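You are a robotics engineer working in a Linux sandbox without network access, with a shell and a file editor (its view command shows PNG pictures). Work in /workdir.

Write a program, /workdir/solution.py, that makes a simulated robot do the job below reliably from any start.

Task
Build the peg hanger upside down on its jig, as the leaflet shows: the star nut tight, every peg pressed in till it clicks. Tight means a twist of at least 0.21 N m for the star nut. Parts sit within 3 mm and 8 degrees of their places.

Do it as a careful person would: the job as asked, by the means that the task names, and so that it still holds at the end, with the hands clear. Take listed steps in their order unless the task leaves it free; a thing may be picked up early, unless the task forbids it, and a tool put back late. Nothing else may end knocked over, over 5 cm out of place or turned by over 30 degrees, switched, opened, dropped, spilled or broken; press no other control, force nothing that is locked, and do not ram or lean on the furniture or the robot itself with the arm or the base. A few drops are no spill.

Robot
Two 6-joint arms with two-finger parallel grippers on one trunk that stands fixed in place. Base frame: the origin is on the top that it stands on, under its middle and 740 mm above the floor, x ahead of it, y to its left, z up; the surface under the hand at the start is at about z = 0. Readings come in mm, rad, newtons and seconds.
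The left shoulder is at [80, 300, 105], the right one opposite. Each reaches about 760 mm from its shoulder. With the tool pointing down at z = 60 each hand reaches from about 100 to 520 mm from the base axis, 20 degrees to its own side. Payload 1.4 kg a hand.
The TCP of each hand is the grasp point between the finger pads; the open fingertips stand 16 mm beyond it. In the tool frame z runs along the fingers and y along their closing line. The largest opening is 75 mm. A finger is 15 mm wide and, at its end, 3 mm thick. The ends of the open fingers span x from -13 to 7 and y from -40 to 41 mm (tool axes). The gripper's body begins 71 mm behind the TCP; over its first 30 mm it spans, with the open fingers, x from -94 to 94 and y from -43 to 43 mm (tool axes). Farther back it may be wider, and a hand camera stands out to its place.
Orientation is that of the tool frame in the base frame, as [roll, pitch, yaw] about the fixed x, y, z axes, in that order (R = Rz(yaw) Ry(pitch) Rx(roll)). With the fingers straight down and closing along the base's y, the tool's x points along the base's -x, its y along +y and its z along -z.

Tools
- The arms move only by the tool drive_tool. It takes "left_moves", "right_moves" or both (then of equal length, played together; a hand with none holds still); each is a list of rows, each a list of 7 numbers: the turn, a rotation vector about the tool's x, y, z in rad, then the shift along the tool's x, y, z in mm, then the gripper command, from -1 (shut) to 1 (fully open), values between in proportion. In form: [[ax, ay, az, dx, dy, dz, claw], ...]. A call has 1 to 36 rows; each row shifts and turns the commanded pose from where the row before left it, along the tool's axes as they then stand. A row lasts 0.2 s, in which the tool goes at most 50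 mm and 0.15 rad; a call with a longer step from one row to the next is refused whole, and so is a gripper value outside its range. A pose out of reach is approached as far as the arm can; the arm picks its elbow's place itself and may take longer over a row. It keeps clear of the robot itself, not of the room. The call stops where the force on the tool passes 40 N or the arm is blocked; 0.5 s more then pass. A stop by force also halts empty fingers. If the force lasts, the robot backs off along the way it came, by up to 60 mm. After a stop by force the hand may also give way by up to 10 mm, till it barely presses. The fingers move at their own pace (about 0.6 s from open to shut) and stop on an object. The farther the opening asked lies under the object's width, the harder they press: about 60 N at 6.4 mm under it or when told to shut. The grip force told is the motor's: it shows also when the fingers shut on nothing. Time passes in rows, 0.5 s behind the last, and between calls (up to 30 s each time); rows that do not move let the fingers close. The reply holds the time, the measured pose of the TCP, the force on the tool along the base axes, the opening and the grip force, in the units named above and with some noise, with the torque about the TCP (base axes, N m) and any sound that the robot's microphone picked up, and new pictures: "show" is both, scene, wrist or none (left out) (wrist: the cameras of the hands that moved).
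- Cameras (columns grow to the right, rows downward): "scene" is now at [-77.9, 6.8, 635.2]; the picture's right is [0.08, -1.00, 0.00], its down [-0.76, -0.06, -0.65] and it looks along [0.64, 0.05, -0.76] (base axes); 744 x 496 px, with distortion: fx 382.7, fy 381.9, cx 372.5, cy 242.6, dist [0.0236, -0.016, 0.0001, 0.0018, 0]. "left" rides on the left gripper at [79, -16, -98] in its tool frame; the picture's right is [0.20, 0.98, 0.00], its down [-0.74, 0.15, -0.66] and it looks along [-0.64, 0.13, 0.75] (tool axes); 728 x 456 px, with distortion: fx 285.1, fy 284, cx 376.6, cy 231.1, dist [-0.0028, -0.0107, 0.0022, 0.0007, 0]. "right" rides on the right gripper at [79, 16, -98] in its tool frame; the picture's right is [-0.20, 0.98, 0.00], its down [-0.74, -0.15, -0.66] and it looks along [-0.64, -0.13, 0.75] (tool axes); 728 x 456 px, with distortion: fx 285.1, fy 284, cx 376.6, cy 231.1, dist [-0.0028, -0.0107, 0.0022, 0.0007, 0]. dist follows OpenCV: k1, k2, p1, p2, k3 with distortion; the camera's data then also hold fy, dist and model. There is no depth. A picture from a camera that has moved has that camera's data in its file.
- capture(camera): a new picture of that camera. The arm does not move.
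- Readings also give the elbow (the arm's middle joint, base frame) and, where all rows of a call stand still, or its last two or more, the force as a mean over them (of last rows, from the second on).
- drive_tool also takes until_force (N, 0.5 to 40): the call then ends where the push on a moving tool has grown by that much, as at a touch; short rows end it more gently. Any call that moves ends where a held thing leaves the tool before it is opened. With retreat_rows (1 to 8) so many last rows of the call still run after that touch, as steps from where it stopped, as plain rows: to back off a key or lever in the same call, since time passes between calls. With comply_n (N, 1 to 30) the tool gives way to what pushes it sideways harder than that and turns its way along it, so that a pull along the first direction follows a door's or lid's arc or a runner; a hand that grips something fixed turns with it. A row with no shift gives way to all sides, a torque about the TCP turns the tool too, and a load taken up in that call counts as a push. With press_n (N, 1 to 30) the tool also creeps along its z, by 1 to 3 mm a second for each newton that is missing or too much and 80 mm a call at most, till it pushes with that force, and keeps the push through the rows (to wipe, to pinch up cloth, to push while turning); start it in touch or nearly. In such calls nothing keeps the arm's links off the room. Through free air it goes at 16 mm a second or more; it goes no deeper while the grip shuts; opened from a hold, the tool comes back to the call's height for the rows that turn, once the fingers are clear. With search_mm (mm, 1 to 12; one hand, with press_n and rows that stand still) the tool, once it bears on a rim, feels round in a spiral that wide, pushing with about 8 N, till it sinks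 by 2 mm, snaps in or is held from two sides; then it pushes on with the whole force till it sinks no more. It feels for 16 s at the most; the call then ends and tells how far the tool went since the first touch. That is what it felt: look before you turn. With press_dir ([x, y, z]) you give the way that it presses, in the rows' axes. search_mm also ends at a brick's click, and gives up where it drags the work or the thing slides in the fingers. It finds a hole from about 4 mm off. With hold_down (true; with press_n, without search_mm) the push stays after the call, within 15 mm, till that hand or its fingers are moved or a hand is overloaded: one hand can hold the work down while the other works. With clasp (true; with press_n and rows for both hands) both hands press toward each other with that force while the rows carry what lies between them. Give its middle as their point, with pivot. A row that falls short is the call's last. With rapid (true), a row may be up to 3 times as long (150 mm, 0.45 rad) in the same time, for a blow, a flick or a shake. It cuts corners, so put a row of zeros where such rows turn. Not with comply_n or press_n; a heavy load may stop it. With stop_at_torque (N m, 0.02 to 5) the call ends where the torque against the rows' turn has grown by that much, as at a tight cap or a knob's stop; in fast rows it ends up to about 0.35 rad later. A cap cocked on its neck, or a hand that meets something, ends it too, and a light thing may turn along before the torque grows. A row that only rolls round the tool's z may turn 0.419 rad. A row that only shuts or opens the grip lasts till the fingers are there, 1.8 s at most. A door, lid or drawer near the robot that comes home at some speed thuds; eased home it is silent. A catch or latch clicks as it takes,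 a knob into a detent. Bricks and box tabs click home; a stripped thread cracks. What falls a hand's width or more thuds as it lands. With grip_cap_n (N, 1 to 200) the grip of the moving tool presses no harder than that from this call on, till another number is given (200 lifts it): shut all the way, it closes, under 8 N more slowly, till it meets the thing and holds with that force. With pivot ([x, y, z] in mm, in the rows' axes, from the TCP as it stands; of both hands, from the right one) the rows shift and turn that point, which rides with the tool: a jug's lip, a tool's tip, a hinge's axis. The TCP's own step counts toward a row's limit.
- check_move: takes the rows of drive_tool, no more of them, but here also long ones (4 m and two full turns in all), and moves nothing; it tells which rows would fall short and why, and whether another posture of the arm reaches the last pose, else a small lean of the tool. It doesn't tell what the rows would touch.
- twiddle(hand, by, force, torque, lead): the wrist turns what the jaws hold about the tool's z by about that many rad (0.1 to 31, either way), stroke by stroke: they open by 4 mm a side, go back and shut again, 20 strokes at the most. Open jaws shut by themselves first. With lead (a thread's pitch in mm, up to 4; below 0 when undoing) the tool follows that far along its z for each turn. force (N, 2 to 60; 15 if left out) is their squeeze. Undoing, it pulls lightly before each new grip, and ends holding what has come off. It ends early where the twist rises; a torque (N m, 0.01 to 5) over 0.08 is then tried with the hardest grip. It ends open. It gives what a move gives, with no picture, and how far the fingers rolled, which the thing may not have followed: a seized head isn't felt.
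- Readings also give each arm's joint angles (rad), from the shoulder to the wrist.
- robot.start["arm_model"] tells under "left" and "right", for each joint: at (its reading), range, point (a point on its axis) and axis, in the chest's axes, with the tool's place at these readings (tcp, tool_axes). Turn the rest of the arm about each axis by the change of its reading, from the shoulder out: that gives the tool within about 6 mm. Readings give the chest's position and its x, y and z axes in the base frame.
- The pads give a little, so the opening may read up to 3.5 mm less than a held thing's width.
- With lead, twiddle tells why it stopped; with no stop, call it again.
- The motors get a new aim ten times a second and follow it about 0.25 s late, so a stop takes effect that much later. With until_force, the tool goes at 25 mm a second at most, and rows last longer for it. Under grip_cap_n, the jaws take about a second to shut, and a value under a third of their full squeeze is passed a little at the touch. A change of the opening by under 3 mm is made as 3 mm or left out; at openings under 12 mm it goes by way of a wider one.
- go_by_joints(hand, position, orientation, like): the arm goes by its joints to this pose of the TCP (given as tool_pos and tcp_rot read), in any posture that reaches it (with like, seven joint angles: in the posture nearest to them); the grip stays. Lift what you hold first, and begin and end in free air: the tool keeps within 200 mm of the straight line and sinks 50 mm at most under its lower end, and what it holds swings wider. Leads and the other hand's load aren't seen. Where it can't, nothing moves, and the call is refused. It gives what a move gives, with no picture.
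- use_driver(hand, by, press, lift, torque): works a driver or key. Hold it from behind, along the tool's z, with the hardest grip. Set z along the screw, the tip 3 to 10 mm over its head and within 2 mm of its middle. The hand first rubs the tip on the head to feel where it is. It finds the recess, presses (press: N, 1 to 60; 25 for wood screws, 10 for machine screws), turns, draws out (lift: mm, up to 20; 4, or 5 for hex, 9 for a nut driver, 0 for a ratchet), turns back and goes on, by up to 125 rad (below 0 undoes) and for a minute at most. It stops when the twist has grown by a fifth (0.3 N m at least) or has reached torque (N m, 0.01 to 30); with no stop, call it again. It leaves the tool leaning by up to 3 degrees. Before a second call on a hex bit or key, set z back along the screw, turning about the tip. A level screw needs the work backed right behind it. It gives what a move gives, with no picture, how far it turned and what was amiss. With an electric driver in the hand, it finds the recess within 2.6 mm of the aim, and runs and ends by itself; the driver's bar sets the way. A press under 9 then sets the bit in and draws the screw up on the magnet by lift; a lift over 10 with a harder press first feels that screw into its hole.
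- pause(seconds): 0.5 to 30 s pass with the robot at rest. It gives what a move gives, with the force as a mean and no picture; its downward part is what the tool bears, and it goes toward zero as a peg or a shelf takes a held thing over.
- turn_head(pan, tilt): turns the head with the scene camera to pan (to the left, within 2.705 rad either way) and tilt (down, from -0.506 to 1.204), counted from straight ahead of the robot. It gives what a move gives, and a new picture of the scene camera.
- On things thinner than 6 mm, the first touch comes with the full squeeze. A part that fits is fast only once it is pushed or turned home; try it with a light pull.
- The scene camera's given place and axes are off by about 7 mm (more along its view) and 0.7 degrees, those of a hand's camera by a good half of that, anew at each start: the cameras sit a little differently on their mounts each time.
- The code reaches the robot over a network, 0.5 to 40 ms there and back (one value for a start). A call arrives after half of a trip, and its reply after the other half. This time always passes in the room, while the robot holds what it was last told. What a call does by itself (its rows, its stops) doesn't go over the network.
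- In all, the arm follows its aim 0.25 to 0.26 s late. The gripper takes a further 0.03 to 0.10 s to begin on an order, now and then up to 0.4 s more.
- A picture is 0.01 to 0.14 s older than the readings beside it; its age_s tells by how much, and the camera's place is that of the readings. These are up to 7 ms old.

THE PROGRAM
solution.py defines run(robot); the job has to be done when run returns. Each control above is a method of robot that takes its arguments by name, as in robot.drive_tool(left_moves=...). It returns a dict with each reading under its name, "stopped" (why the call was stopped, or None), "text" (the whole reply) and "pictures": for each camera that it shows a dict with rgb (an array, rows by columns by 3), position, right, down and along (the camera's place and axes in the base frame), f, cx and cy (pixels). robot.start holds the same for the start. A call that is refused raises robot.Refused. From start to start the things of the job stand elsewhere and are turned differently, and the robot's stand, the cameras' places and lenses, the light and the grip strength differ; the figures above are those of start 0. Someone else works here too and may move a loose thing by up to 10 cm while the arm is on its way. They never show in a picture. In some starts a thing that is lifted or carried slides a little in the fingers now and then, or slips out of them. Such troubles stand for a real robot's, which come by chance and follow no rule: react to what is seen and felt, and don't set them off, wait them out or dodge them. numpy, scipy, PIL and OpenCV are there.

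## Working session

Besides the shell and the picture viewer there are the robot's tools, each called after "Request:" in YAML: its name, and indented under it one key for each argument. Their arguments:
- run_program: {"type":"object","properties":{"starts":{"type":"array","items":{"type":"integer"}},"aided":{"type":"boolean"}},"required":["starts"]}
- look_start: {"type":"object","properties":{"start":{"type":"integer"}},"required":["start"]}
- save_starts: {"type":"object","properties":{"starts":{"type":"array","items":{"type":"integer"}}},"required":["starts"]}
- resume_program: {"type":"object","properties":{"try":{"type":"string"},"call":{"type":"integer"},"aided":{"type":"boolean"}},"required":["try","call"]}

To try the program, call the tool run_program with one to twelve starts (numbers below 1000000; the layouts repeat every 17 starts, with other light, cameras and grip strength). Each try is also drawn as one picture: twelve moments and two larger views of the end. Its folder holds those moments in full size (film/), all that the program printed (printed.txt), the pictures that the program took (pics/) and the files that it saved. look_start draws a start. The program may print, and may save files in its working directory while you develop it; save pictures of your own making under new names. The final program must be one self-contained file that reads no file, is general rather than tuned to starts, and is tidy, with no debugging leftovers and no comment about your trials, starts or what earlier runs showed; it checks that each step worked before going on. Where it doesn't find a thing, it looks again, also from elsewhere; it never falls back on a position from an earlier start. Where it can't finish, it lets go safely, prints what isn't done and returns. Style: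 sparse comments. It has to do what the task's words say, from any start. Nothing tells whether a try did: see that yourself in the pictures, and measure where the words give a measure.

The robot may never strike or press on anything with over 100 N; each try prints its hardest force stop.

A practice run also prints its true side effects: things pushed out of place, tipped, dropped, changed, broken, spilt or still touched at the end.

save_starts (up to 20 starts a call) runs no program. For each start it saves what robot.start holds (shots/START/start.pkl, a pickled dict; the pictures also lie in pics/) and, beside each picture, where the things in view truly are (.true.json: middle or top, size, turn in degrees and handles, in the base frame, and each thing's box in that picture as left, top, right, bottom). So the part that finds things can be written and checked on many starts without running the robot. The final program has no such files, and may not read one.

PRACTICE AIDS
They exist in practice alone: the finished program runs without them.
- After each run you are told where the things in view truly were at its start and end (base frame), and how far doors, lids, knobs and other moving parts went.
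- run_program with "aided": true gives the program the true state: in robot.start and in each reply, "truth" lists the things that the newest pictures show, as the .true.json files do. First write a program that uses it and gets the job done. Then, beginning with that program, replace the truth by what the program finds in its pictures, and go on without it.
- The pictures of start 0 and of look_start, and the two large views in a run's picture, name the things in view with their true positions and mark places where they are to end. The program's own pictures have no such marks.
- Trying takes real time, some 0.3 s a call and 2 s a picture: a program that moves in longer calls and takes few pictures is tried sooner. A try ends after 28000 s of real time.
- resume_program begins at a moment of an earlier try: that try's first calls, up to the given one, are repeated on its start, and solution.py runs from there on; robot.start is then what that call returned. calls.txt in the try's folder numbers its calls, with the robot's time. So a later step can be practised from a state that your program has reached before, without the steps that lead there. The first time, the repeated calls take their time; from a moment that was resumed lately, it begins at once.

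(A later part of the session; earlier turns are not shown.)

```bash
cd /workdir && cat src/d_arm.py src/e_plan.py
```

```text
# ---------------------------------------------------------------- keeping clear

FINGER_BALLS = np.array([(x, y, z, r) for z, xs, y, r in (
    (12.5, (-8, -2.5, 3), 1.5, 3), (5, (-12, -5, 2), 2, 3.5), (-3, (-18, -9, 1), 3, 4), (-13, (-27, -18, -9, 0), 4, 5),
    (-25, (-36, -19, -2), 7, 7), (-38, (-46, -25, -4), 10, 9), (-55, (-62, -35, -7), 13, 12),
    (-70, (-80, -44, -10), 12, 15)) for x in xs], float)
PALM_BALLS = np.array([(x, y, -90, 22) for x in (-68, -20) for y in (-28, 0, 28)]
                      + [(-44, 0, -120, 36), (-44, 0, -160, 36), (-85, 0, -105, 25)], float)
CAMERA_BALL = np.array([87., -17.5, -108])


def moved_balls(T, balls):
    return np.c_[apply(T, balls[:, :3]), balls[:, 3]]


def hand_balls(hand, gap):
    """Balls that cover the gripper and its camera, in the tool's axes; the fingers come first."""
    finger = FINGER_BALLS + [0, gap / 2, 0, 0]
    camera, root = CAMERA_BALL * [1, SIDE[hand], 1], np.array([-44., 0, -135])
    stalk = [(*(camera + k * (root - camera)), 8) for k in (.18, .3, .42, .54, .66)]
    return np.vstack([finger, finger * [1, -1, 1, 1], PALM_BALLS, [(*camera, 19)], stalk])


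def arm_balls(hand, q, on_tool):
    points, axes, T = chain(hand, q)
    links = [(*(points[4] + 75 * axes[4] + k * (points[3] - points[4])), 48) for k in (-.3, .3)]
    links += [(*(points[i] + k * (points[i - 1] - points[i])), 44) for i, count in ((4, 2), (3, 5))
              for k in np.arange(count) / count]
    return np.vstack([moved_balls(T, on_tool), links])


def upper_arm_balls(hand, q):
    points = chain(hand, q)[0]
    return np.array([(*(points[1] + k * (points[2] - points[1])), 52) for k in np.linspace(-.25, 1, 8)])


def fold_gap(hand, q):
    """How far the hand's camera is from its own upper arm."""
    points, _, T = chain(hand, q)
    link, camera = points[2] - points[1], apply(T, CAMERA_BALL * [1, SIDE[hand], 1]) - points[1]
    return norm(camera - link * np.clip(camera @ link / UPPER ** 2, 0, 1)) - 71


class Obstacles:
    """Tells how far balls are from each of a list of things, and (last) from the table and the robot."""

    def __init__(self, things, balls=()):
        groups = [[(thing.T @ T, size) for T, size in thing.shape.blocks] for thing in things]
        groups.append([(pose((0, 0, -500)), (5000, 5000, 500, 0)), (pose((-30, 0, 350)), (70, 70, 350, 70))]
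                      + [(pose(base + 70 * UP), (58, 58, 70, 58)) for base in BASE.values()]
                      + [(pose(ball[:3]), (ball[3],) * 4) for ball in balls])
        self.starts = np.cumsum([0] + [len(group) for group in groups[:-1]])
        self.frames = np.array([inv(T)[:3] for group in groups for T, _ in group])
        self.sizes = np.array([size for group in groups for _, size in group], float)

    def gaps(self, balls):
        X = np.abs(self.frames[:, :, :3] @ balls[:, :3].T + self.frames[:, :, 3:])
        half_x, half_y, half_z, corner = self.sizes.T[:, :, None]
        dx, dy, dz = X[:, 0] - half_x + corner, X[:, 1] - half_y + corner, X[:, 2] - half_z
        level = np.hypot(np.maximum(dx, 0), np.maximum(dy, 0)) + np.minimum(np.maximum(dx, dy), 0) - corner
        gap = np.hypot(np.maximum(level, 0), np.maximum(dz, 0)) + np.minimum(np.maximum(level, dz), 0)
        return np.minimum.reduceat((gap - balls[:, 3]).min(1), self.starts)


# ---------------------------------------------------------------- calibration

class Calibration:
    """A Kalman filter for what lies between readings and truth. For each arm: the joints' offsets, their sag,
    their play (which changes as the arm moves) and the camera's seat; and a level shift of all that is on the table."""
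    PLAY = np.array([2, 2.5, 2.5, 3, 3, 3]) * 1e-3
    SPREAD = np.r_[np.array([.8, .9, .9, 3, 2, 2]) * DEG, 0, 1.5e-5, 2e-5, 4e-5, 4e-5, 4e-5, PLAY, 4, 4, 7, [.5 * DEG] * 3]
    FIRST = {'left': 0, 'right': 24}

    def __init__(self):
        self.x = np.zeros(51)
        self.P = np.diag(np.r_[self.SPREAD, self.SPREAD, 9, 9, 1.2 * DEG] ** 2)
        self.last = {}

    def slopes(self, hand, q):
        levers = jacobian(hand, q, apply(forward(hand, q), [-35, 0, -100]))[2] + [0, 250, 220, 40, 0, 0]
        return np.hstack([np.eye(6), np.diag(levers), np.eye(6)])

    def joint_errors(self, hand, q):
        k = self.FIRST[hand]
        return self.slopes(hand, q) @ self.x[k:k + 18]

    def seat(self, hand):
        k = self.FIRST[hand]
        return self.x[k + 18:k + 24]

    def moved_to(self, hand, q):
        keep = np.exp(-norm(q - self.last.get(hand, q)) / 0.6 - 0.03)
        self.last[hand] = q
        play = self.FIRST[hand] + np.arange(12, 18)
        self.x[play] *= keep
        self.P[play] *= keep
        self.P[:, play] *= keep
        self.P[play, play] += (1 - keep ** 2) * self.PLAY ** 2

    def seat_slopes(self, hand):
        J = np.zeros((6, 51))
        J[:, self.FIRST[hand] + 18:self.FIRST[hand] + 24] = np.eye(6)
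        return J

    def camera_slopes(self, hand, q, camera, centre):
        """How the state moves the camera, in its own axes, against the things on the table."""
        J, own = self.seat_slopes(hand), np.kron(np.eye(2), camera[:3, :3].T)
        k = self.FIRST[hand]
        J[:, k:k + 18] = own @ jacobian(hand, q, camera[:3, 3]) @ self.slopes(hand, q)
        J[:, 48:] = -own @ np.array([np.eye(6)[0], np.eye(6)[1], np.r_[np.cross(UP, camera[:3, 3] - centre), UP]]).T
        return J

    def spread(self, J):
        return J @ self.P @ J.T + np.diag([.15] * 3 + [.03 * DEG] * 3) ** 2

    def learn(self, J, change, cov):
        """Takes in a fit that began with the spread of J, moved the camera by change and left it cov.
        Returns the level shift (x, y, yaw) that is due for the things on the table."""
        before = self.spread(J)
        gain = self.P @ J.T @ np.linalg.inv(before)
        self.x += gain @ change
        self.P -= gain @ (before - cov) @ gain.T
        shift, self.x[48:] = self.x[48:].copy(), 0
        return shift


# ---------------------------------------------------------------- moving an arm

class Trouble(Exception):
    """A step did not go as planned."""


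def read_pose(reply, hand):
    return pose(reply[hand + '_tool_pos'], Rotation.from_euler('xyz', reply[hand + '_tcp_rot']).as_matrix())


def fell_short(reply):
    return bool(reply['stopped']) or 'out of reach' in reply['text']


class Arm:
    """Moves one arm. Joint angles and poses are the true ones, as far as the calibration knows them."""
    WIDEST, MOST_LEAD = 75., np.array([4, 4, 5, .03, .03, .03])

    def __init__(self, link, calibration, hand):
        self.link, self.calibration, self.hand = link, calibration, hand
        self.aim = self.wanted = self.reading
        self.claw = 2 * min(self.gap / self.WIDEST, 1) - 1
        self.camera_seat = inv(read_pose(link.reply, hand)) @ View(link.reply['pictures'][hand]).T
        self.held = self.hold = None
        self.cut_short = False

    @property
    def reading(self):
        return inverse(self.hand, read_pose(self.link.reply, self.hand))

    @property
    def q(self):
        return self.reading + self.calibration.joint_errors(self.hand, self.reading)

    @property
    def T(self):
        return self.pose_at(self.reading)

    def pose_at(self, reading):
        return forward(self.hand, reading + self.calibration.joint_errors(self.hand, reading))

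    @property
    def gap(self):
        return self.link.reply[self.hand + '_finger_gap']

    @property
    def mount(self):
        return nudged(self.camera_seat, self.calibration.seat(self.hand))

    def as_read(self, q):
        return q - self.calibration.joint_errors(self.hand, q - self.calibration.joint_errors(self.hand, q))

    def room(self, q):
        """About how far these joint angles are from a limit, or from folding the arm into itself."""
        k = Calibration.FIRST[self.hand]
        room = joint_room(q - self.calibration.x[k:k + 6])
        return room if room < 0 else min(room, (fold_gap(self.hand, q) - 5) / 300)

    def on_tool(self, gap=None):
        balls = hand_balls(self.hand, self.gap if gap is None else gap)
        return balls if self.held is None else np.vstack([balls, moved_balls(self.hold, self.held.shape.balls)])

    def balls(self):
        return np.vstack([arm_balls(self.hand, self.q, self.on_tool()), upper_arm_balls(self.hand, self.q)])

    def fingers(self):
        return [Body(FINGERS[side], inv(self.mount) @ pose((0, side * self.gap / 2, 0)), held=True) for side in FINGERS]

    def play(self, aims, **options):
        """Commands the joint readings in aims, one a row."""
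        reply = self.link.reply
        for first in range(0, len(aims), 36):
            chunk = aims[first:first + 36]
            poses = [forward(self.hand, q) for q in (self.aim, *chunk)]
            rows = [[*np.roll(offset(A, B), 3).tolist(), self.claw] for A, B in zip(poses, poses[1:])]
            reply = self.link.call('drive_tool', **{self.hand + '_moves': rows}, **options)
            short = re.search(r'out of reach\D*(\d+)', reply['text'])
            self.aim = self.wanted = self.reading if reply['stopped'] else chunk[int(short[1]) - 1 if short else -1]
            if fell_short(reply):
                self.cut_short = True
                break
        if self.held and ('left the tool' in reply['text'] or self.gap < 5):
            part, self.held = self.held, None
            part.T, part.state, part.fell = self.T @ self.hold, 'lost', True
            raise Trouble(f'the {name_of(part.kind)} slipped out of the {self.hand} hand')
        return reply

    def rows_to(self, path, step):
        """Rows of at most step mm along a path of joint readings."""
        aims, last = [], self.aim
        for q in path:
            between = [forward(self.hand, last + k * (q - last)) for k in np.linspace(0, 1, 7)]
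            moves = np.array([offset(A, B) for A, B in zip(between, between[1:])])
            count = int(6 * max(norm(moves[:, :3]).max() / step, norm(moves[:, 3:]).max() / min(.13, step / 120))) + 1
            aims += [last + (q - last) * (k + 1) / count for k in range(count)]
            last = q
        return aims

    def follow(self, path, step=35., **options):
        if any(q is None or joint_room(self.as_read(q)) < 0.003 for q in path):
            raise Trouble(f'out of the {self.hand} arm\'s reach')
        reply = self.play(self.rows_to(map(self.as_read, path), step), **options)
        if fell_short(reply):
            raise Trouble(f'the {self.hand} arm was stopped on its way')
        return reply

    def straight(self, goal):
        start = self.T
        count = int(norm(goal[:3, 3] - start[:3, 3]) / 12) + 1
        return [inverse(self.hand, pose(start[:3, 3] + (goal - start)[:3, 3] * k, blend(start, goal, k)[:3, :3]))
                for k in np.arange(1, count + 1) / count]

    def slide(self, goal, step=12., **options):
        return self.follow(self.straight(goal), step, **options)

    def track(self, goal, gain=.6, upward=1.):
        """A small step to a goal. The command leads by more, the more the steps before fell short."""
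        wanted, aimed, now = (forward(self.hand, q) for q in (self.wanted, self.aim, self.reading))
        lead = apart(wanted, aimed) + gain * apart(now, wanted) * [1, 1, upward, 1, 1, 1]
        lead = np.clip(lead, -self.MOST_LEAD, self.MOST_LEAD)
        reply = self.follow([inverse(self.hand, pose(goal[:3, 3] + lead[:3], rotmat(lead[3:]) @ goal[:3, :3]))], 8)
        self.wanted = self.as_read(inverse(self.hand, goal))
        return reply

    def settle(self, goal, tolerance, point=(0, 0, 0), tries=6):
        """Steps till the point (tool axes) lies within tolerance of its goal; half of a miss in height counts."""
        for _ in range(tries):
            if norm((apply(self.T, point) - apply(goal, point)) * [1, 1, .5]) < tolerance:
                return True
            self.track(goal, .8)
        return False

    def open(self, gap):
        self.claw = float(np.clip(2 * gap / self.WIDEST - 1, -1, 1))
        return self.play([self.aim])

    def shut(self, force=200):
        self.claw = -1.
        return self.play([self.aim] * 2, grip_cap_n=force)

    def sync(self):
        """After a stop the robot's command is not known exactly; this sets it to where the hand is."""
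        reading, reply = self.reading, self.link.reply
        self.link.call('go_by_joints', hand=self.hand, position=reply[self.hand + '_tool_pos'], orientation=reply[self.hand + '_tcp_rot'])
        self.aim, self.wanted, self.cut_short = reading, reading, False

    def lifted(self, q, z, inward=0.):
        """Joint angles with the TCP raised to z and drawn in; it leans and moves outward as far as that takes."""
        T, least = forward(self.hand, q), min(0.05, self.room(q) - 1e-6)
        out, rise = unit((T[:3, 3] - BASE[self.hand]) * [1, 1, 0]), max(z - T[2, 3], 0)
        for slope, pitch in itertools.product((0, .3, .6), np.arange(0, 70, 2) * DEG):
            point = T[:3, 3] + UP * rise + out * (slope * rise - inward)
            higher = inverse(self.hand, pose(point, rotmat(np.cross(out, UP) * pitch) @ T[:3, :3]))
            if self.room(higher) > least:
                return higher
        return None


class Link:
    """The robot, and its newest readings."""

    def __init__(self, robot):
        self.robot, self.reply = robot, robot.start

    def call(self, tool, **arguments):
        try:
            reply = getattr(self.robot, tool)(**arguments)
        except self.robot.Refused as refusal:
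            raise Trouble(f'{tool} was refused: {refusal}') from refusal
        if 'left_tool_pos' in reply:
            self.reply = reply
        return reply


# ---------------------------------------------------------------- planning

class Thing:
    """Something on the table. Its state is fixed, loose, lost, held or placed."""

    def __init__(self, kind, T, state='loose'):
        self.kind, self.shape, self.T, self.state = kind, SHAPES[kind], T, state
        self.checked = self.fell = False
        self.base = self.home = None
        self.tries = []

    @property
    def middle(self):
        return apply(self.T, self.shape.middle)

    def dislike(self, arm, grasp):
        """A cost that grows with each earlier try to take the thing in much the same way."""
        return 4 * sum(hand == arm.hand and np.sum(R * grasp.T[:3, :3]) > 2.9 for hand, R in self.tries)


class Grasp:
    """Where the TCP lies in a part's axes, how wide the part is there, and how little that is liked."""

    def __init__(self, point, heading, lean, width, cost=0., spare=17., roll=0.):
        R = pointing(heading, lean) @ rz(roll)
        self.T, self.width, self.lean = pose(point - R @ [-1, 0, 6], R), width, lean
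        self.opening, self.cost = width + spare, cost


def lowest_grip(lean):
    """The lowest that the middle of the pads may be over a surface."""
    return 1.5 + 10 * np.cos(lean) + max(8 * np.sin(lean), -12 * np.sin(lean))


def grasps_of(kind):
    leans = np.r_[-30, -20, -10, 0:51:5] * DEG
    if kind == 'bar':
        return [Grasp((x, 0, lowest_grip(lean)), heading, lean, 16, cost + abs(lean - .1) * 3 + heading * .2)
                for x, cost in ((36, 0), (48, .3), (80, 1.5)) for heading in (0, np.pi) for lean in leans[1:]]
    if kind in ('disc', 'nut'):
        floor, width = (4.6, 26) if kind == 'disc' else (0, 33)
        return [Grasp((0, 0, floor + lowest_grip(lean)), heading, lean, width, abs(lean - .2) * 3)
                for heading in np.arange(12) * 30 * DEG for lean in leans]
    height = PEG_HEIGHT[kind]
    deep = [((0, 0, z * height), lean, cost, 17) for lean in leans for z, cost in ((.4, 0), (.56, .5))]
    shallow = [((-4, 0, z * height), lean * DEG, 3, 12) for lean, z in ((0, .66), (35, .45), (45, .45), (50, .45))]
    return [Grasp(rz(heading) @ point, heading, lean, width, cost + more + abs(lean - .3) * 3, spare)
            for heading, width, more in zip(np.arange(4) * np.pi / 2, (16, PEG_WIDTH[kind]) * 2, (.5, 0) * 2)
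            for point, lean, cost, spare in deep + shallow]


def odd_grasps_of(kind):
    """Grasps that are only good for moving a part to a better place or posture."""
    if kind == 'bar':
        return [Grasp((x, 0, lowest_grip(lean)), heading, lean, 16, 2, 13)
                for x in (0, 15, 100) for heading in (0, np.pi) for lean in np.arange(-30, 51, 15) * DEG]
    if kind == 'nut':
        return [Grasp((0, 0, 11), k * np.pi / 6, lean * DEG, 33) for k in range(12) for lean in (70, 90, 110, 135, 160)]
    return [Grasp(rz(k * np.pi / 2) @ (-4, 0, .45 * PEG_HEIGHT[kind]), k * np.pi / 2, lean * DEG, PEG_WIDTH[kind] if k % 2 else 16, 0, 14)
            for k in range(4) for lean in (65, 80, 100, 115, 130) if kind in PEG_HEIGHT]


def touches_of(kind):
    """Poses of the shut fingers with their tips just over the top of a part."""
    points = dict(bar=[(x, 0, BAR_TOP) for x in (15, 40, 90, 105)], disc=at_level(ring(31, 12), 4.6), nut=[(0, 0, NUT_TOP)])
    postures = [(lean, 0) for lean in (-20, -10, 5, 20, 35, 45)] + list(itertools.product((25, 55), (90, -90)))
    tips, touches = at_level(oblong(-6, 6, -3, 3), 7.5), []
    for point, heading, (lean, roll) in itertools.product(points.get(kind, ()), np.arange(12) * np.pi / 6, np.radians(postures)):
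        corners = tips @ (pointing(heading, lean) @ rz(roll)).T
        lowest = corners[np.argsort(corners[:, 2])[:2]].mean(0)
        touches.append(Grasp(point + UP * 2 - lowest, heading, lean, 0, abs(lean) + abs(roll), 0, roll))
    return touches


COUNT = dict(bar=4, disc=1, nut=1, yellow=4, red=4, green=1)
GRASPS = {kind: grasps_of(kind) for kind in COUNT}
ENTRY = dict(bar=PIN_HEIGHT, disc=STUD_Z - PLATE_Z - BAR_TOP, nut=STUD_Z - PLATE_Z - BAR_TOP - DISC_TOP,
             **{colour: STEM for colour in PEG_HEIGHT})
HOPELESS = 1000.


def clear_above(kind):
    """How far a hand rises to be clear of a part that it has let go."""
    return 22 + PEG_HEIGHT.get(kind, 20) * .7


def approach(arm, goal, grasp, kind, rise, obstacles):
    """The cost of coming down onto a TCP pose, the last rise mm without turning, and the gaps on that way."""
    path = [inverse(arm.hand, shifted(goal, UP * z)) for z in (0, rise / 2, rise)]
    room = min(map(arm.room, path))
    if room < 0.06 or kind in PEG_HEIGHT and rise > STEM + 5 and arm.room(path[0] + 34 * press_lead(arm.hand, path[0])) < .03:
        return None
    over = arm.lifted(path[-1], goal[2, 3] + max(rise, clear_above(kind)))
    if over is None:
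        return None
    both = np.vstack([hand_balls(arm.hand, grasp.opening), hand_balls(arm.hand, grasp.width)[:2 * len(FINGER_BALLS)]])
    # The fingertips are meant to come close to what the part lies on.
    both[:, 3] += np.where(both[:, 2] > 10, -3, np.where(both[:, 2] < -80, 4, 0))
    gaps = np.min([obstacles.gaps(arm_balls(arm.hand, q, both)) for q in (*path, (path[-1] + over) / 2, over)], 0)
    reach = norm(goal[:2, 3] - BASE[arm.hand][:2])
    return 0.1 / room + (reach / 450) ** 2 + 2 * max(abs(path[0][5]) - 1.2, 0) + abs(path[0][4]), gaps


def crowding(gap):
    return HOPELESS if gap < 1.5 else 8 / gap


class Options:
    """The ways in which each of some (arm, grasp) pairs can get at each of some places of a kind of part.
    A place is a list of poses that are as good as each other."""

    def __init__(self, keys, kind, places, rise, others):
        stand_ins = [Thing(kind, choices[0]) for choices in places]
        obstacles, self.ways = Obstacles(others + stand_ins), [[] for _ in places]
        for (arm, grasp), (i, choices) in itertools.product(keys, enumerate(places)):
            for T in choices:
                way = approach(arm, T @ grasp.T, grasp, kind, rise, obstacles)
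                if way:
                    cost, gaps = way
                    fixed = min(gaps[-1], *gaps[:len(others)])
                    if crowding(fixed) < HOPELESS:
                        self.ways[i].append(((arm, grasp), T, cost, fixed, gaps[len(others):-1]))

    def costs(self, i=0, present=()):
        """The cost and pose for each (arm, grasp) at place i, when the places in present are taken by parts."""
        found = {}
        for key, T, cost, fixed, gaps in self.ways[i]:
            cost += crowding(min([fixed] + [gaps[k] for k in present if k != i]))
            if cost < found.get(key, (HOPELESS,))[0]:
                found[key] = cost, T
        return found


def cheapest(ways):
    """The cost, (arm, grasp) and pose of the best of some ways."""
    return min([(cost + key[1].cost, key, T) for key, (cost, T) in ways.items()], key=lambda way: way[0], default=(HOPELESS, None, None))


def pick_rise(kind):
    return STEM + 4 if kind in PEG_HEIGHT else 6


def plan_step(arms, parts, seats, others):
    """The first move of the cheapest order that brings the parts to the seats: (part, seat's number, arm, grasp).
    Arm and grasp are None if no single grasp will do."""
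    kind = parts[0].kind
    keys = list(itertools.product(arms, GRASPS[kind]))
    picks = Options(keys, kind, [[part.T] for part in parts], pick_rise(kind), others)
    places = Options(keys, kind, seats, ENTRY[kind] + 9, others)

    @functools.cache
    def best(loose, free):
        if not loose:
            return 0, None
        moves, taken = [], set(range(len(seats))) - free
        for (i, pick), (j, place) in itertools.product([(i, picks.costs(i, loose)) for i in loose],
                                                       [(j, places.costs(j, taken)) for j in free]):
            direct = [(pick[key][0] + place[key][0] + key[1].cost + parts[i].dislike(*key), key)
                      for key in pick if key in place]
            detour = 40 + sum(min([cost for cost, _ in side.values()], default=200) for side in (pick, place))
            cost, key = min(direct + [(detour + len(loose) / 100, (None, None))], key=lambda move: move[0])
            moves.append((cost + best(loose - {i}, free - {j})[0], (parts[i], j, *key)))
        return min(moves, key=lambda move: move[0])
    return best(frozenset(range(len(parts))), frozenset(range(len(seats))))


def path_margin(arm, path, obstacles, on_tool):
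    """The least gap along a path of joint angles, less what is wanted there: more, the farther from its ends."""
    samples = [a + (b - a) * k for a, b in zip(path, path[1:])
               for k in np.linspace(0, 1, int(np.abs(b - a).max() / 0.035) + 2)]
    balls = [arm_balls(arm.hand, q, on_tool) for q in samples]
    gaps = np.array([min(obstacles.gaps(b).min(), 3 * fold_gap(arm.hand, q) - 25) for b, q in zip(balls, samples)])
    run = np.r_[0, np.cumsum([norm(b[0, :3] - a[0, :3]) for a, b in zip(balls, balls[1:])])]
    wanted = np.minimum(24, np.minimum(gaps[0] + .15 * run, gaps[-1] + .15 * (run[-1] - run)) - 2)
    return np.min(gaps - wanted), gaps[len(gaps) // 8:-len(gaps) // 8].min(initial=99)


def paths(arm, start, goal):
    """Paths of joint angles that rise, cross over and come down: the plain ones first."""
    top, dice = max(forward(arm.hand, q)[2, 3] for q in (start, goal)), np.random.default_rng(0)
    for inward, z in [(0, 0)] + list(itertools.product((0, 70, 150), top + np.array([0, 30, 60, 100, 150, 210]))):
        yield [start, arm.lifted(start, z, inward), arm.lifted(goal, z, inward), goal]
    for _ in range(120):
        z, aside = top + dice.uniform(0, 150), dice.normal(0, .2, (2, 6)) * [1, .5, .5, .5, 1, 2] * dice.uniform(0, 1, (2, 1))
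        yield [start, arm.lifted(start + aside[0], z), arm.lifted(goal + aside[1], z), goal]


def route(arm, goal, obstacles):
    """A path of joint angles to the goal, over the things on the table, and the step in which to follow it."""
    on_tool, tried = arm.on_tool(), []
    for path in paths(arm, arm.q, goal):
        if all(q is not None and arm.room(q) > .01 for q in path[1:-1]):
            margin, least = path_margin(arm, path, obstacles, on_tool)
            if margin >= 0:
                return path[1:], 38.
            tried.append((margin, least, path[1:]))
    _, least, path = max(tried, key=lambda entry: entry[0], default=(0, 0, None))
    if least < 3:
        raise Trouble(f'no free way for the {arm.hand} arm')
    return path, 12.


def viewpoint(arm, target, obstacles, distance, swing=0., gap=25.):
    """Joint angles from which the hand's camera sees the target from about that far, as steeply as it can."""
    radial = np.arctan2(*(target - BASE[arm.hand])[1::-1])
    sight = np.array([-np.sin(19 * DEG), .1 * SIDE[arm.hand], np.cos(19 * DEG)])
    options = itertools.product(np.arange(0, 61, 4), (0, 20, -20, 40, -40, 65, -65), (0, 25, 50, 90, 140, 200))
    for lean, turn, extra in sorted(options, key=lambda o: o[0] + .6 * abs(o[1]) + .35 * o[2]):
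        R = pointing(radial + swing + turn * DEG, lean * DEG)
        q = inverse(arm.hand, pose(target - R @ (arm.camera_seat[:3, 3] + sight * (distance + extra)), R))
        if arm.room(q) > 0.06 and obstacles.gaps(arm_balls(arm.hand, q, arm.on_tool())).min() > gap:
            return lean + .35 * extra + norm(target - BASE[arm.hand]) / 30, q
    return HOPELESS, None
```

```bash
cd /workdir && cat src/f_eyes.py
```

```text
# ---------------------------------------------------------------- keeping track of the table

def slack_of(T, shift, height, tilt, turn):
    """The covariance, in its own axes, of a pose that may be off by so much sideways, upward, in tilt and in yaw."""
    R = np.kron(np.eye(2), T[:3, :3].T)
    return R @ np.diag([shift, shift, height, tilt, tilt, turn]) ** 2 @ R.T


def body_of(thing):
    if thing.state == 'fixed':
        return Body(thing.shape, thing.T)
    if thing.state == 'placed':
        slack = dict(hub=(.7, .05, .001, .02), bar=(.7, .2, .002, .02), disc=(.7, .3, .005, .01), nut=(.7, .5, .01, .15))
        return Body(thing.shape, thing.T, slack_of(thing.T, *slack.get(thing.kind, (.6, .5, .02, .05))))
    slack = (6, 3, .1, .15) if thing.fell else (5, .3, .025, .2) if thing.kind in PEG_HEIGHT else (6, .15, .002, .15)
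    return Body(thing.shape, thing.T, slack_of(thing.T, *slack))


def turned_round(thing):
    """The other poses that look much like the thing's from afar."""
    if thing.kind == 'bar' or 1 < tilt_of(thing.T) < 2:
        return [pose(thing.middle * [2, 2, 0], rz(np.pi)) @ thing.T]
    turns = dict(nut=(20, 40), disc=()).get(thing.kind, (90,))
    return [thing.T @ upright(0, 0, 0, turn * DEG) for turn in turns]


PEG_CORE = np.array([(0, 0, 5), (4, 4, 15), (-4, 4, 15), (4, -4, 15), (-4, -4, 15), (0, 0, 30), (0, 0, 43)])


class Bench:
    """The arms, the things on the table, and the looking that keeps both known."""

    def __init__(self, robot):
        self.link, self.calibration = Link(robot), Calibration()
        self.arms = [Arm(self.link, self.calibration, hand) for hand in HANDS]
        self.things, self.table, self.busy = [], None, None

    def all(self, kind, state=None):
        return [t for t in self.things if t.kind == kind and state in (None, t.state)]

    def standing(self, *but):
        return [t for t in self.things if t.state not in ('held', 'lost') and t not in but]

    def other(self, arm):
        return self.arms[1 - self.arms.index(arm)]

    def obstacles(self, arm, *but):
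        return Obstacles(self.standing(*but), self.other(arm).balls())

    @property
    def hub(self):
        return self.all('hub')[0].T

    @property
    def jig(self):
        return self.all('jig')[0].T

    def on_table(self, point):
        """Whether a point lies among the places where things have stood."""
        return np.max(self.table @ [point[0], point[1], 1]) < 10

    def go(self, arm, q):
        if q is None:
            raise Trouble('out of reach')
        if arm.cut_short:
            arm.sync()
        arm.follow(*route(arm, q, self.obstacles(arm)))

    def park(self, arm):
        heading = SIDE[arm.hand] * 25 * DEG
        q = inverse(arm.hand, pose(BASE[arm.hand] + rz(heading) @ [240, 0, 250], pointing(heading, 30 * DEG)))
        if np.abs(q - arm.q).max() > 0.15:
            self.go(arm, q)

    def take_turn(self, arm):
        self.park(self.other(arm))

    # -------- the head's camera

    def scene_view(self, picture):
        view = View(picture)
        view.expect(view.T, np.diag([10, 10, 14, .015, .015, .015]) ** 2)
        for arm in self.arms:
            view.hide_balls(arm.balls())
        return view

    def scene_views(self):
        for pan, tilt in ((0, .87), (.5, .87), (-.5, .87), (0, 1.15), (1., .95), (-1., .95)):
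            yield self.scene_view(self.link.call('turn_head', pan=pan, tilt=tilt)['pictures']['scene'])

    def hub_in(self, view, near, within, yaws):
        """The pose of the hub, as the view's camera is thought to stand, and the better pose of the camera."""
        given, best = view.T, (0, None, None)
        for T, yaw in itertools.product(search(view, SHAPES['disc'], pose(UP * (PLATE_Z - 8)), near, within, 3, [0.]), yaws):
            hub = upright(*T[:2, 3], 0, yaw)
            bodies = [Body(SHAPES[kind], hub) for kind in ('hub', 'jig')]
            up, middle = given[2, :3], apply(inv(given), hub[:3, 3])
            level = np.array([np.r_[6 * given[0, :3], 0, 0, 0], np.r_[6 * given[1, :3], 0, 0, 0], .12 * np.r_[np.cross(middle, up), up]])
            trial = copy.copy(view)
            trial.expect(given, level.T @ level + view.spread)
            score = fit(trial, bodies, (8, 4, 3) if middle[2] > 450 else (20, 12, 6, 3))
            if score > best[0] and bodies[0].found(30) and bodies[1].support > .4:
                best = score, hub, trial.T
        return best[1:]

    def find_jig(self):
        for view in itertools.chain([self.scene_view(self.link.reply['pictures']['scene'])], self.scene_views()):
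            hub, camera = self.hub_in(view, np.array([330, 0]), 420, np.arange(0, 90, 10) * DEG)
            if hub is not None:
                seen = view.T @ inv(camera) @ hub
                seen = upright(*apply(seen, UP * PLATE_Z)[:2], 0, yaw_of(seen))
                self.things = [Thing('hub', seen, 'fixed'), Thing('jig', seen, 'fixed')]
                view.T = seen @ inv(hub) @ camera
                return self.find_leaflet(view)
        raise Trouble('the hub and its jig are not to be seen')

    def find_leaflet(self, view):
        inside = [(0, y, z) for y in np.linspace(-195, 195, 7) for z in np.linspace(15, 282, 5)]
        outside = [(0, y, z) for y in np.linspace(-200, 200, 7) for z in (-20, 317)]
        outside += [(0, y, z) for y in (-230, 230) for z in np.linspace(10, 290, 6)]
        grid = np.array(list(itertools.product(np.arange(-48, 401., 16), np.arange(-400, 401., 16), [0])))
        places, yaws = grid[norm(grid) > 140] + self.hub[:3, 3], np.arange(-85, 86, 5) * DEG
        scores = pattern_scores(view, view.colour('white'), apply(SHEET, inside), apply(SHEET, outside), places, yaws)
        for T, _ in best_places(scores, places, yaws, 50, 1, .25):
            body = Body(SHAPES['leaflet'], T, slack_of(T, 10, .3, .002, .05))
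            fit(view, [body], blockers=[Body(SHAPES['jig'], self.hub)], steady=True)
            self.things = [t for t in self.things if t.kind != 'leaflet'] + [Thing('leaflet', body.T, 'fixed')]

    def align_scene(self, view):
        fit(view, [Body(t.shape, t.T) for t in self.things if t.state == 'placed' or t.kind in ('hub', 'jig')], (12, 6, 3))

    def spot(self, view, kind, count, near, within, rests=(np.eye(4),)):
        """Up to count parts of a kind that the view shows and that are not known yet."""
        shape, found, obstacles = SHAPES[kind], [], Obstacles(self.standing())
        known = [Body(t.shape, t.T) for t in self.standing()]
        taken = view.covered_by([b for b in known if b.shape.colour == shape.colour or b.shape is SHAPES['leaflet']], 1)
        for rest in rests:
            yaws = np.arange(0, 360 if kind == 'bar' or abs(rest[2, 2]) < .9 else 1, 5) * DEG
            for T in search(view, shape, rest, near, within, count + 4, yaws, taken):
                guess = Thing(kind, T)
                under = np.r_[guess.middle[:2], apply(T, shape.corners)[:, 2].min() - 3, 0]
                for T in [T] + turned_round(guess) if obstacles.gaps(under[None]).min() < 4 else []:
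                    body = Body(shape, T, slack_of(T, 6, .15, .002, .15))
                    fit(view, [body], (8, 4, 3), known, steady=True)
                    if body.found(10):
                        found.append(body)
        kept = []
        for body in sorted(found, key=lambda b: -b.support * b.seen ** .3):
            thing = Thing(kind, body.T)
            balls = moved_balls(body.T, shape.balls[shape.balls[:, 2] > 0] * [1, 1, 1, 0])
            if len(kept) < count and Obstacles([t for t in self.standing() + kept if t.kind != 'jig']).gaps(balls).min() > -1:
                kept.append(thing)
        return kept

    def find_stand(self, view):
        """The stand and its nine pegs, from the grid of the pegs' colours."""
        colours = np.max([view.colour(c) for c in PEG_HEIGHT], 0) * ~view.covered_by([body_of(t) for t in self.all('leaflet')], 3)
        places = coloured_places(view, colours, STAND_TOP + 25, 3., self.hub[:3, 3], 520)
        nodes = STAND_PITCH * np.array(list(itertools.product((-1, 0, 1), (-1, 0, 1), [0])))
        inside = np.vstack([node + PEG_CORE - UP * 25 for node in nodes])
        yaws = np.arange(0, 90, 2) * DEG
        if not len(places):
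            return
        scores = pattern_scores(view, colours, inside, np.zeros((0, 3)), places, yaws)
        for T, _ in best_places(scores, places, yaws, 20, 1, .7):
            stand = Thing('stand', shifted(T, -UP * T[2, 3]))
            poses = [stand.T @ pose(node + UP * STAND_TOP) for node in nodes]
            axes = view.project(np.array([apply(P, np.outer(np.linspace(12, 44, 9), UP)) for P in poses]))
            kinds = ['yellow'] * 4 + ['red'] * 4 + ['green']
            match = np.array([sample(view.colour(kind), axes).mean(1) for kind in kinds])
            if view.shows(axes).mean() > .7:
                self.things += [stand] + [Thing(kinds[i], poses[j]) for i, j in zip(*linear_sum_assignment(-match))]

    def follow_stand(self, view):
        """Finds the stand again by the pegs that are left in it."""
        stand = self.all('stand')[0]
        pegs = [t for t in self.things if t.kind in PEG_HEIGHT and t.state in ('loose', 'lost') and not t.fell]
        free = ~view.covered_by([body_of(t) for t in self.things if t.kind == 'leaflet' or t.base], 3)
        places, turns = grid_round(stand.T[:3, 3], 141, 3, 0), np.arange(-48, 49, 3) * DEG
        yaws = yaw_of(stand.T) + turns
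        scores = np.mean([pattern_scores(view, view.colour(peg.kind) * free, apply(inv(stand.T) @ peg.T, PEG_CORE), np.zeros((0, 3)),
                                         places, yaws) for peg in pegs], 0) - .1 * np.abs(turns)
        for T, _ in best_places(scores, places, yaws, 20, 1, .7):
            move = T @ inv(stand.T)
            for thing in pegs + [stand]:
                thing.T, thing.state, thing.checked = move @ thing.T, 'loose', False
            return True
        return False

    def survey(self):
        wanted = {kind: count for kind, count in COUNT.items() if kind not in PEG_HEIGHT}
        for number, view in enumerate(self.scene_views()):
            self.align_scene(view)
            if number == 0:
                self.find_leaflet(view)
            if not self.all('stand'):
                self.find_stand(view)
            for kind, count in wanted.items():
                if len(self.all(kind)) < count:
                    self.things += self.spot(view, kind, count - len(self.all(kind)), self.hub[:3, 3], 600)
            if self.all('stand') and all(len(self.all(kind)) == count for kind, count in wanted.items()):
                break
        if not self.all('stand'):
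            raise Trouble('the stand with the pegs is not to be seen')
        self.table = ConvexHull([t.middle[:2] for t in self.things] + [base[:2] for base in BASE.values()]).equations
        for kind, count in wanted.items():
            self.things += [Thing(kind, self.hub, 'lost') for _ in range(count - len(self.all(kind)))]

    # -------- the hands' cameras

    def learn(self, J, view):
        x, y, yaw = self.calibration.learn(J, offset(view.expected, view.T), view.cov)
        if self.things:
            middle = pose(self.jig[:3, 3])
            for thing in self.things:
                thing.T = middle @ upright(x, y, 0, yaw) @ inv(middle) @ thing.T

    def fit_fingers(self, arm, view):
        """Finds the camera's seat from the outline of the open fingers."""
        J, best = self.calibration.seat_slopes(arm.hand), (0, None)
        spread = self.calibration.spread(J)
        for guess in itertools.product(*[(0, -5, 5) if spread[0, 0] > 4 else (0,)] * 2, [0]):
            trial = copy.copy(view)
            trial.expect(arm.mount, spread)
            trial.T = nudged(trial.T, np.r_[guess, 0, 0, 0])
            bodies = [Body(FINGERS[side], pose((0, side * arm.gap / 2, 0))) for side in FINGERS]
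            score = fit(trial, bodies, (14, 8, 4, 3))
            if score > best[0] and min(b.support for b in bodies) > .65:
                best = score, trial
        if best[1]:
            best[1].cov = np.linalg.inv(np.linalg.inv(spread) * .8 + np.linalg.inv(best[1].cov) * .2)
            self.learn(J, best[1])

    def hand_view(self, arm, fingers=False):
        view = View(self.link.call('capture', camera=arm.hand)['pictures'][arm.hand])
        self.calibration.moved_to(arm.hand, arm.reading)
        if fingers:
            self.fit_fingers(arm, view)
        view.slopes = self.calibration.camera_slopes(arm.hand, arm.reading, arm.T @ arm.mount, self.jig[:3, 3])
        view.expect(arm.T @ arm.mount, self.calibration.spread(view.slopes))
        view.hidden = view.covered_by(arm.fingers(), 3)
        view.hidden[-45:] = True
        view.hide_balls(self.other(arm).balls())
        return view

    def calibrate(self, arm):
        """Looks at the hub from several sides."""
        self.take_turn(arm)
        arm.open(Arm.WIDEST)
        good = 0
        for swing, distance in ((0, 230), (45, 185), (-45, 185), (20, 270), (-20, 200), (0, 300)):
            _, q = viewpoint(arm, apply(self.hub, UP * PLATE_Z), self.obstacles(arm), distance, swing * DEG, 35)
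            if q is None:
                continue
            self.go(arm, q)
            view = self.hand_view(arm, fingers=True)
            if not good:
                hub, camera = self.hub_in(view, self.hub[:3, 3], 70, yaw_of(self.hub) + np.array([0, -.06, .06]))
                if hub is None:
                    continue
                view.T = self.hub @ inv(hub) @ camera
            bodies = [Body(t.shape, t.T) for t in self.things if t.kind in ('hub', 'jig')]
            fit(view, bodies, (16, 8, 4, 3) if good else (4, 3), self.blockers(view, 'hub', 'jig'))
            if bodies[0].found() and bodies[1].found():
                self.learn(view.slopes, view)
                good += 1
            if good == 3:
                break
        if not good:
            raise Trouble(f'the {arm.hand} hand does not see the hub')

    def in_view(self, view):
        near = []
        for thing in self.standing():
            X = apply(inv(view.T) @ thing.T, thing.shape.points[::25])
            if thing.kind != 'leaflet' and np.any((X[:, 2] > 15) & (norm(X) < 420) & view.shows(view.pixels(X))):
                near.append(thing)
        return near

    def blockers(self, view, *but):
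        return [Body(t.shape, t.T) for t in self.in_view(view) if t.kind not in but]

    def held_body(self, arm, hold, slack):
        """The held part as a body; the slack is given in the tool's axes."""
        R = np.kron(np.eye(2), hold[:3, :3].T)
        body = Body(arm.held.shape, inv(arm.mount) @ hold, R @ np.diag(slack) ** 2 @ R.T, held=True)
        x, _, z = apply(hold, body.shape.points).T
        body.weight = body.weight * np.where((z < 0) & (x < 12), .25, 1)  # in the fingers' shadow
        return body

    def look(self, arm, hold_slack=None):
        """Takes a picture with the hand and brings up to date what it shows. Returns the view and each thing's body."""
        view = self.hand_view(arm)
        bodies = {thing: body_of(thing) for thing in self.in_view(view)}
        if arm.held:
            bodies[arm.held] = self.held_body(arm, arm.hold, hold_slack or [1, .5, 1, .015, .03, .015])
        for thing, body in bodies.items():
            if thing.state == 'loose' and not thing.checked:
                bodies[thing] = self.tell_apart(view, thing, [b for b in bodies.values() if b is not body])
        if not bodies:
            return view, bodies
        fit(view, list(bodies.values()), (9, 5, 3))
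        good = [body for body in bodies.values() if body.found(4)]
        if not good:
            return view, bodies
        fit(view, good, (3,), [body for body in bodies.values() if body not in good])
        self.learn(view.slopes, view)
        follow = arm.T @ arm.mount @ inv(view.T)
        for thing, body in bodies.items():
            if body.found() and body.held:
                arm.hold = arm.mount @ body.T
            elif body.found(25) and body.slack is not None:
                thing.T = follow @ body.T
        for peg in self.things:
            if peg.base:
                peg.T = peg.base[0].T @ peg.base[1]
        return view, bodies

    def tell_apart(self, view, thing, blockers):
        """The body of a thing in whichever of its like poses fits the view best."""
        trials = []
        for T in [thing.T] + turned_round(thing):
            like = copy.copy(thing)
            like.T = T
            trials.append(body_of(like))
        for body in trials:
            trial = copy.copy(view)
            fit(trial, [body], (14, 8, 4, 3), blockers)
            body.T = view.T @ inv(trial.T) @ body.T
        trials.sort(key=lambda body: -body.support)
        lead = trials[0].support - trials[-1].support
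        thing.checked = trials[0].found(60) and (thing.kind in ('disc', 'nut', 'stand') or lead > 0.03)
        return trials[0]
```

```bash
cd /workdir && cat src/g_job.py
```

```text
# ---------------------------------------------------------------- handling parts

def name_of(kind):
    return dict(bar='hanger arm', disc='lock disc', nut='star nut').get(kind, kind + ' peg')


def tip_of(arm):
    """The point of the held part that enters its seat, in the tool's axes."""
    return apply(arm.hold, UP * -STEM * (arm.held.kind in PEG_HEIGHT))


def held_key(arm):
    grasp = Grasp(np.zeros(3), 0, 0, arm.gap + 1.5, spare=14)
    grasp.T = inv(arm.hold)
    return arm, grasp


class Handler(Bench):
    """Finds parts, takes them up and sets them down."""

    def view_of(self, target, distance, swing=0.):
        """Brings the camera of the better placed hand over a point; returns that arm."""
        (_, q), arm = min([(viewpoint(arm, target, Obstacles(self.standing()), distance, swing), arm)
                           for arm in self.arms], key=lambda entry: entry[0][0])
        self.take_turn(arm)
        arm.open(Arm.WIDEST)
        self.go(arm, q)
        return arm

    def hand_search_view(self, arm):
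        view, _ = self.look(arm)
        view.T = arm.T @ arm.mount
        return view

    def rests(self, part):
        if not part.fell:
            return [np.eye(4)]
        lying = [shifted(rest, UP * z) for rest in rests_of(part.kind) for z in (0, STAND_TOP, JIG_Z + 3)]
        return lying + [pose(UP * STAND_TOP)] * (part.kind in PEG_HEIGHT)

    def inspect(self, part):
        """Looks at a loose part from near by; tells whether it is there."""
        found = False
        for distance, swing in ((185, 0), (170, .7), (170, -.7)):
            arm = self.view_of(part.middle, distance, swing)
            if part.fell or swing and not found:
                part.state = 'lost'
                for seen in self.spot(self.hand_search_view(arm), part.kind, 1, part.middle, 50, self.rests(part)):
                    part.T = seen.T
                part.state = 'loose'
            body = self.look(arm)[1].get(part)
            found = body is not None and body.found(25)
            if part.checked:
                break
        part.checked, part.state = found, 'loose' if found else 'lost'
        return found

    def search_views(self, part):
        """Views that may show a lost part, each with the middle and the reach of the area to search."""
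        if part.fell:
            below = part.middle * [1, 1, 0] + UP * 40
            yield self.hand_search_view(self.view_of(below, 260)), below, 200
        for arm in self.arms:
            self.park(arm)
        for view in self.scene_views():
            self.align_scene(view)
            yield view, self.hub[:3, 3], 600
        for target in at_level(ring(230, 8, self.hub[:2, 3]), 0):
            if self.on_table(target) and any(viewpoint(arm, target, Obstacles(self.standing()), 280)[1] is not None for arm in self.arms):
                yield self.hand_search_view(self.view_of(target, 280)), target, 260

    def seek(self, part):
        """Finds a part that is not where it was thought to be."""
        last, tried = part.T, []
        for view, near, within in self.search_views(part):
            if part.kind in PEG_HEIGHT and not part.fell:
                if not self.follow_stand(view):
                    continue
                if norm(offset(last, part.T) * [1, 1, 1, 50, 50, 50]) > 10:
                    return
                part.state, part.fell = 'lost', True
            for found in self.spot(view, part.kind, 2, near, within, self.rests(part)):
                if all(norm(found.middle - place) > 25 for place in tried):
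                    tried.append(found.middle)
                    part.T, part.state, part.checked = found.T, 'loose', False
                    if self.inspect(part):
                        return
                    break
        part.T, part.fell = last, True
        raise Trouble(f'the {name_of(part.kind)} is not to be found')

    def see_again(self, arm, part):
        body = self.look(arm)[1].get(part)
        if part.state == 'loose' and not (body and body.found(25)):
            part.state = 'lost'
            raise Trouble(f'the {name_of(part.kind)} is not where it was')

    def reach_round(self, arm, part, grasp, place=None):
        """Brings the open fingers round a part, or round the place (a function) where it ought to be."""
        def goal(height=0.):
            return shifted((place() if place else part.T) @ grasp.T, UP * height)

        def over(height):
            return arm.lifted(inverse(arm.hand, goal()), goal(height)[2, 3])
        part.tries.append((arm.hand, grasp.T[:3, :3]))
        self.take_turn(arm)
        arm.open(grasp.opening)
        clear = clear_above(part.kind)
        if part.state == 'loose':
            self.go(arm, over(85))
            self.see_again(arm, part)
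            arm.follow([over(85), over(clear)], 20)
        else:
            self.go(arm, over(clear))
        self.see_again(arm, part)
        self.busy = arm
        arm.follow([over(clear), over((clear + 13) / 2), over(13)], 10)
        for height in (8, 4, 0):
            arm.track(goal(height))
        arm.settle(goal(), .9)

    def withdraw(self, arm, rise):
        self.busy = None
        arm.follow([arm.lifted(arm.q, arm.T[2, 3] + z) for z in (10, 25, rise + 15)], 10)

    def pick(self, arm, part, grasp):
        self.reach_round(arm, part, grasp)
        start, hold = arm.T, inv(arm.T) @ part.T
        arm.shut()
        if abs(arm.gap - grasp.width + 1.5) > 4:
            part.checked = False
            raise Trouble(f'missed the {name_of(part.kind)}')
        arm.held, arm.hold, part.state = part, hold, 'held'
        if part.kind in PEG_HEIGHT and tilt_of(part.T) < .2:
            part.home = inv(self.all('stand')[0].T) @ part.T
            arm.slide(shifted(start, UP * (STEM + 4)), 5)
        arm.follow([arm.lifted(arm.q, start[2, 3] + 45)], 15)
        self.busy = None
        self.see_hold(arm, [1.5, 1.5, 1.5, .03, .05, .03])

    def see_hold(self, arm, slack=None):
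        """Looks with a hand that holds a part, and looks harder if the part has slid in the fingers."""
        view, bodies = self.look(arm, slack)
        if bodies[arm.held].support > .62:
            return
        trials = []
        for x, z, turn in itertools.product((0, -5, 5), (0, -5, 5), (0, -.15, .15, -.35, .35)):
            body = self.held_body(arm, pose((x, 0, z), ry(turn)) @ arm.hold, [4, .7, 4, .03, .15, .03])
            fit(view, [body], (10, 5, 3), steady=True)
            trials.append(body)
        best = max(trials, key=lambda body: body.support * body.seen ** .3)
        if best.found() and best.support > bodies[arm.held].support + .05:
            arm.hold = arm.mount @ best.T
        elif bodies[arm.held].support < .35:
            raise Trouble(f'cannot make out the {name_of(arm.held.kind)} in the hand')

    def tool_for(self, arm, T, height=0.):
        return shifted(T, UP * height) @ inv(arm.hold)

    def height(self, arm, T):
        return (arm.T @ arm.hold - T)[2, 3]

    def bring_over(self, arm, place, entry):
        """Brings the held part just over the pose that the function place tells, from entry mm above it."""
        near = inverse(arm.hand, self.tool_for(arm, place(), entry + 9))
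        self.go(arm, arm.lifted(near, forward(arm.hand, near)[2, 3] + 25))
        self.see_hold(arm)
        self.busy = arm
        arm.slide(self.tool_for(arm, place(), entry + 12), 8)
        for height in (9, 6.5, 4):
            arm.track(self.tool_for(arm, place(), entry + height))
        self.see_hold(arm)

    def hover(self, arm, T, tolerance=.6):
        """Holds the part just over the mouth of its seat."""
        goal = self.tool_for(arm, T, ENTRY[arm.held.kind] + 2.5)
        if self.height(arm, T) < ENTRY[arm.held.kind] + 1:
            arm.track(shifted(arm.T, UP * (goal - arm.T)[2, 3]), 0)
        arm.track(goal)
        arm.settle(goal, tolerance, tip_of(arm), 4)

    def dab(self, arm, T):
        """Sets the part lightly on the mouth of its seat; returns the seat as the part then tells it."""
        for depth, gain in ((.5, .5), (3, .2), (5.5, 0)):
            arm.track(self.tool_for(arm, T, ENTRY[arm.held.kind] - depth), gain, upward=0)
        return shifted(T, (arm.T @ arm.hold - T)[:3, 3] * [.6, .6, 0])

    def feel_in(self, arm, T):
        """Dabs the held part on its seat and around it till it sinks in, then lowers it; returns the height left."""
        entry = ENTRY[arm.held.kind]
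        for step in at_level(np.vstack([(0, 0), ring(1.3, 6), ring(2.5, 10)]), 0):
            self.hover(arm, shifted(T, step))
            found = self.dab(arm, shifted(T, step))
            if self.height(arm, T) < entry - 2.8:
                for height in [*np.arange(entry - 8, 0, -5), -1, -2.5]:
                    arm.track(self.tool_for(arm, found, height), .2, upward=0)
                    if self.height(arm, T) > max(height, 0) + 3.5:
                        break
                break
        return self.height(arm, T)

    def let_go(self, arm, state):
        part, arm.held = arm.held, None
        part.T, part.state, part.fell = arm.T @ arm.hold, state, False
        arm.open(arm.gap + 14)
        self.withdraw(arm, clear_above(part.kind))

    def resting_places(self, part):
        """Free poses in which a part could be set down: in holes of the stand, and on the table."""
        stand, obstacles = self.all('stand')[0].T, Obstacles(self.standing(part))
        holes = [stand @ peg.home for peg in self.all(part.kind) if peg.home is not None]
        holes = [T for T in holes if all(norm((t.T - T)[:3, 3]) > 12 for t in self.standing(part) if t.kind in PEG_HEIGHT)]
        spots = [BASE[hand] + rz(SIDE[hand] * angle * DEG) @ (r, 0, 0)
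                 for hand in HANDS for angle in range(-75, 46, 20) for r in (200, 280, 360)]
        spots = [spot for spot in spots if self.on_table(spot) and obstacles.gaps(np.r_[spot + UP * 60, 0][None]).min() > 59]
        spots = sorted(spots, key=lambda spot: norm(spot - part.middle))[:8]
        yaws, middle = np.arange(8) * np.pi / 4, part.shape.middle
        lying = [upright(*spot, yaw) @ shifted(rest, apply(rest, middle) * [-1, -1, 0])
                 for spot in spots for yaw in yaws for rest in rests_of(part.kind)]
        return ([T @ upright(0, 0, 0, yaw) for T in holes for yaw in yaws]
                + [T for T in lying if obstacles.gaps(moved_balls(T, part.shape.balls))[:-1].min() > 12])

    def put_down(self, arm, T):
        part = arm.held
        standing = part.kind in PEG_HEIGHT and tilt_of(T) < .5
        ground = self.all('stand' if standing else 'jig')[0]
        within = inv(ground.T) @ T
        self.bring_over(arm, lambda: ground.T @ within, STEM * standing)
        if not standing:
            for height in (1.5, -1.5):
                arm.track(self.tool_for(arm, ground.T @ within, height), .3, upward=0)
        elif self.feel_in(arm, ground.T @ within) > 4:
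            raise Trouble(f'the {name_of(part.kind)} does not go into the stand')
        self.let_go(arm, 'loose')
        part.T, part.fell, part.checked = ground.T @ within, tilt_of(T) > .5, False

    def ways(self, keys, part, T):
        ways = Options(keys, part.kind, [[T]], pick_rise(part.kind), self.standing(part)).costs()
        return {key: (cost + part.dislike(*key), T) for key, (cost, T) in ways.items()}

    def best_rest(self, part, keys, onward):
        """Where to set a part down by one of the keys (a dict of ways), so that one of the onward ones can take it."""
        best = HOPELESS, None, None
        for T in self.resting_places(part):
            cost, key, _ = cheapest({key: (way[0] + keys[key][0], T) for key, way in self.ways(keys, part, T).items()})
            if cost < best[0]:
                otherwise = 100 + 100 * tilt_of(T) + 200 * (tilt_of(T) > tilt_of(part.T) - .5)
                best = min(best, (cost + min(cheapest(self.ways(onward, part, T))[0], otherwise), key, T), key=lambda way: way[0])
        return best

    def all_keys(self, part):
        return list(itertools.product(self.arms, GRASPS[part.kind] + odd_grasps_of(part.kind)))

    def make_way(self, part, onward):
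        """Moves a part to where one of the onward (arm, grasp) pairs can take it."""
        cost, key, T = self.best_rest(part, self.ways(self.all_keys(part), part, part.T), onward)
        if cost > 100 and tilt_of(part.T) < .2 and self.drag(part, onward):
            return
        if key is None:
            raise Trouble(f'no hand can get at the {name_of(part.kind)}')
        self.pick(key[0], part, key[1])
        self.put_down(key[0], T)

    def drag(self, part, onward):
        """Draws a part over the table with the tips of the shut fingers, if that is of use."""
        def merit(T):
            return min(cheapest(self.ways(onward, part, T))[0], 20 + cheapest(self.ways(self.all_keys(part), part, T))[0])
        obstacles, balls = Obstacles(self.standing(part)), moved_balls(part.T, part.shape.balls)
        gaps = np.minimum(obstacles.gaps(balls), 10) - 1
        shifts = [d for d in at_level(np.vstack([ring(r, 12) for r in (45, 80, 120)]), 0) if self.on_table(part.middle + d)
                  and all(np.all(obstacles.gaps(balls + np.r_[k * d, 0]) > gaps) for k in (.2, .4, .6, .8, 1))]
        costs = [merit(shifted(part.T, d)) + norm(d) / 40 for d in shifts]
        touches = self.ways(list(itertools.product(self.arms, touches_of(part.kind))), part, part.T)
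        for cost, d in sorted(zip(costs, shifts), key=lambda entry: entry[0]):
            there = self.ways(touches, part, shifted(part.T, d))
            _, key, _ = cheapest({key: (way[0] + touches[key][0], None) for key, way in there.items()})
            if key and cost < HOPELESS:
                arm, touch = key
                self.reach_round(arm, part, touch)
                start = shifted(part.T @ touch.T, -2 * UP)
                path = [inverse(arm.hand, shifted(start, d * k)) for k in np.linspace(0, 1, 8)]
                arm.follow([q + 6 * press_lead(arm.hand, q) for q in path], 6)
                part.T, part.checked = shifted(part.T, d), False
                arm.follow(path[-1:], 8)
                self.withdraw(arm, 30)
                return True
        return False
```

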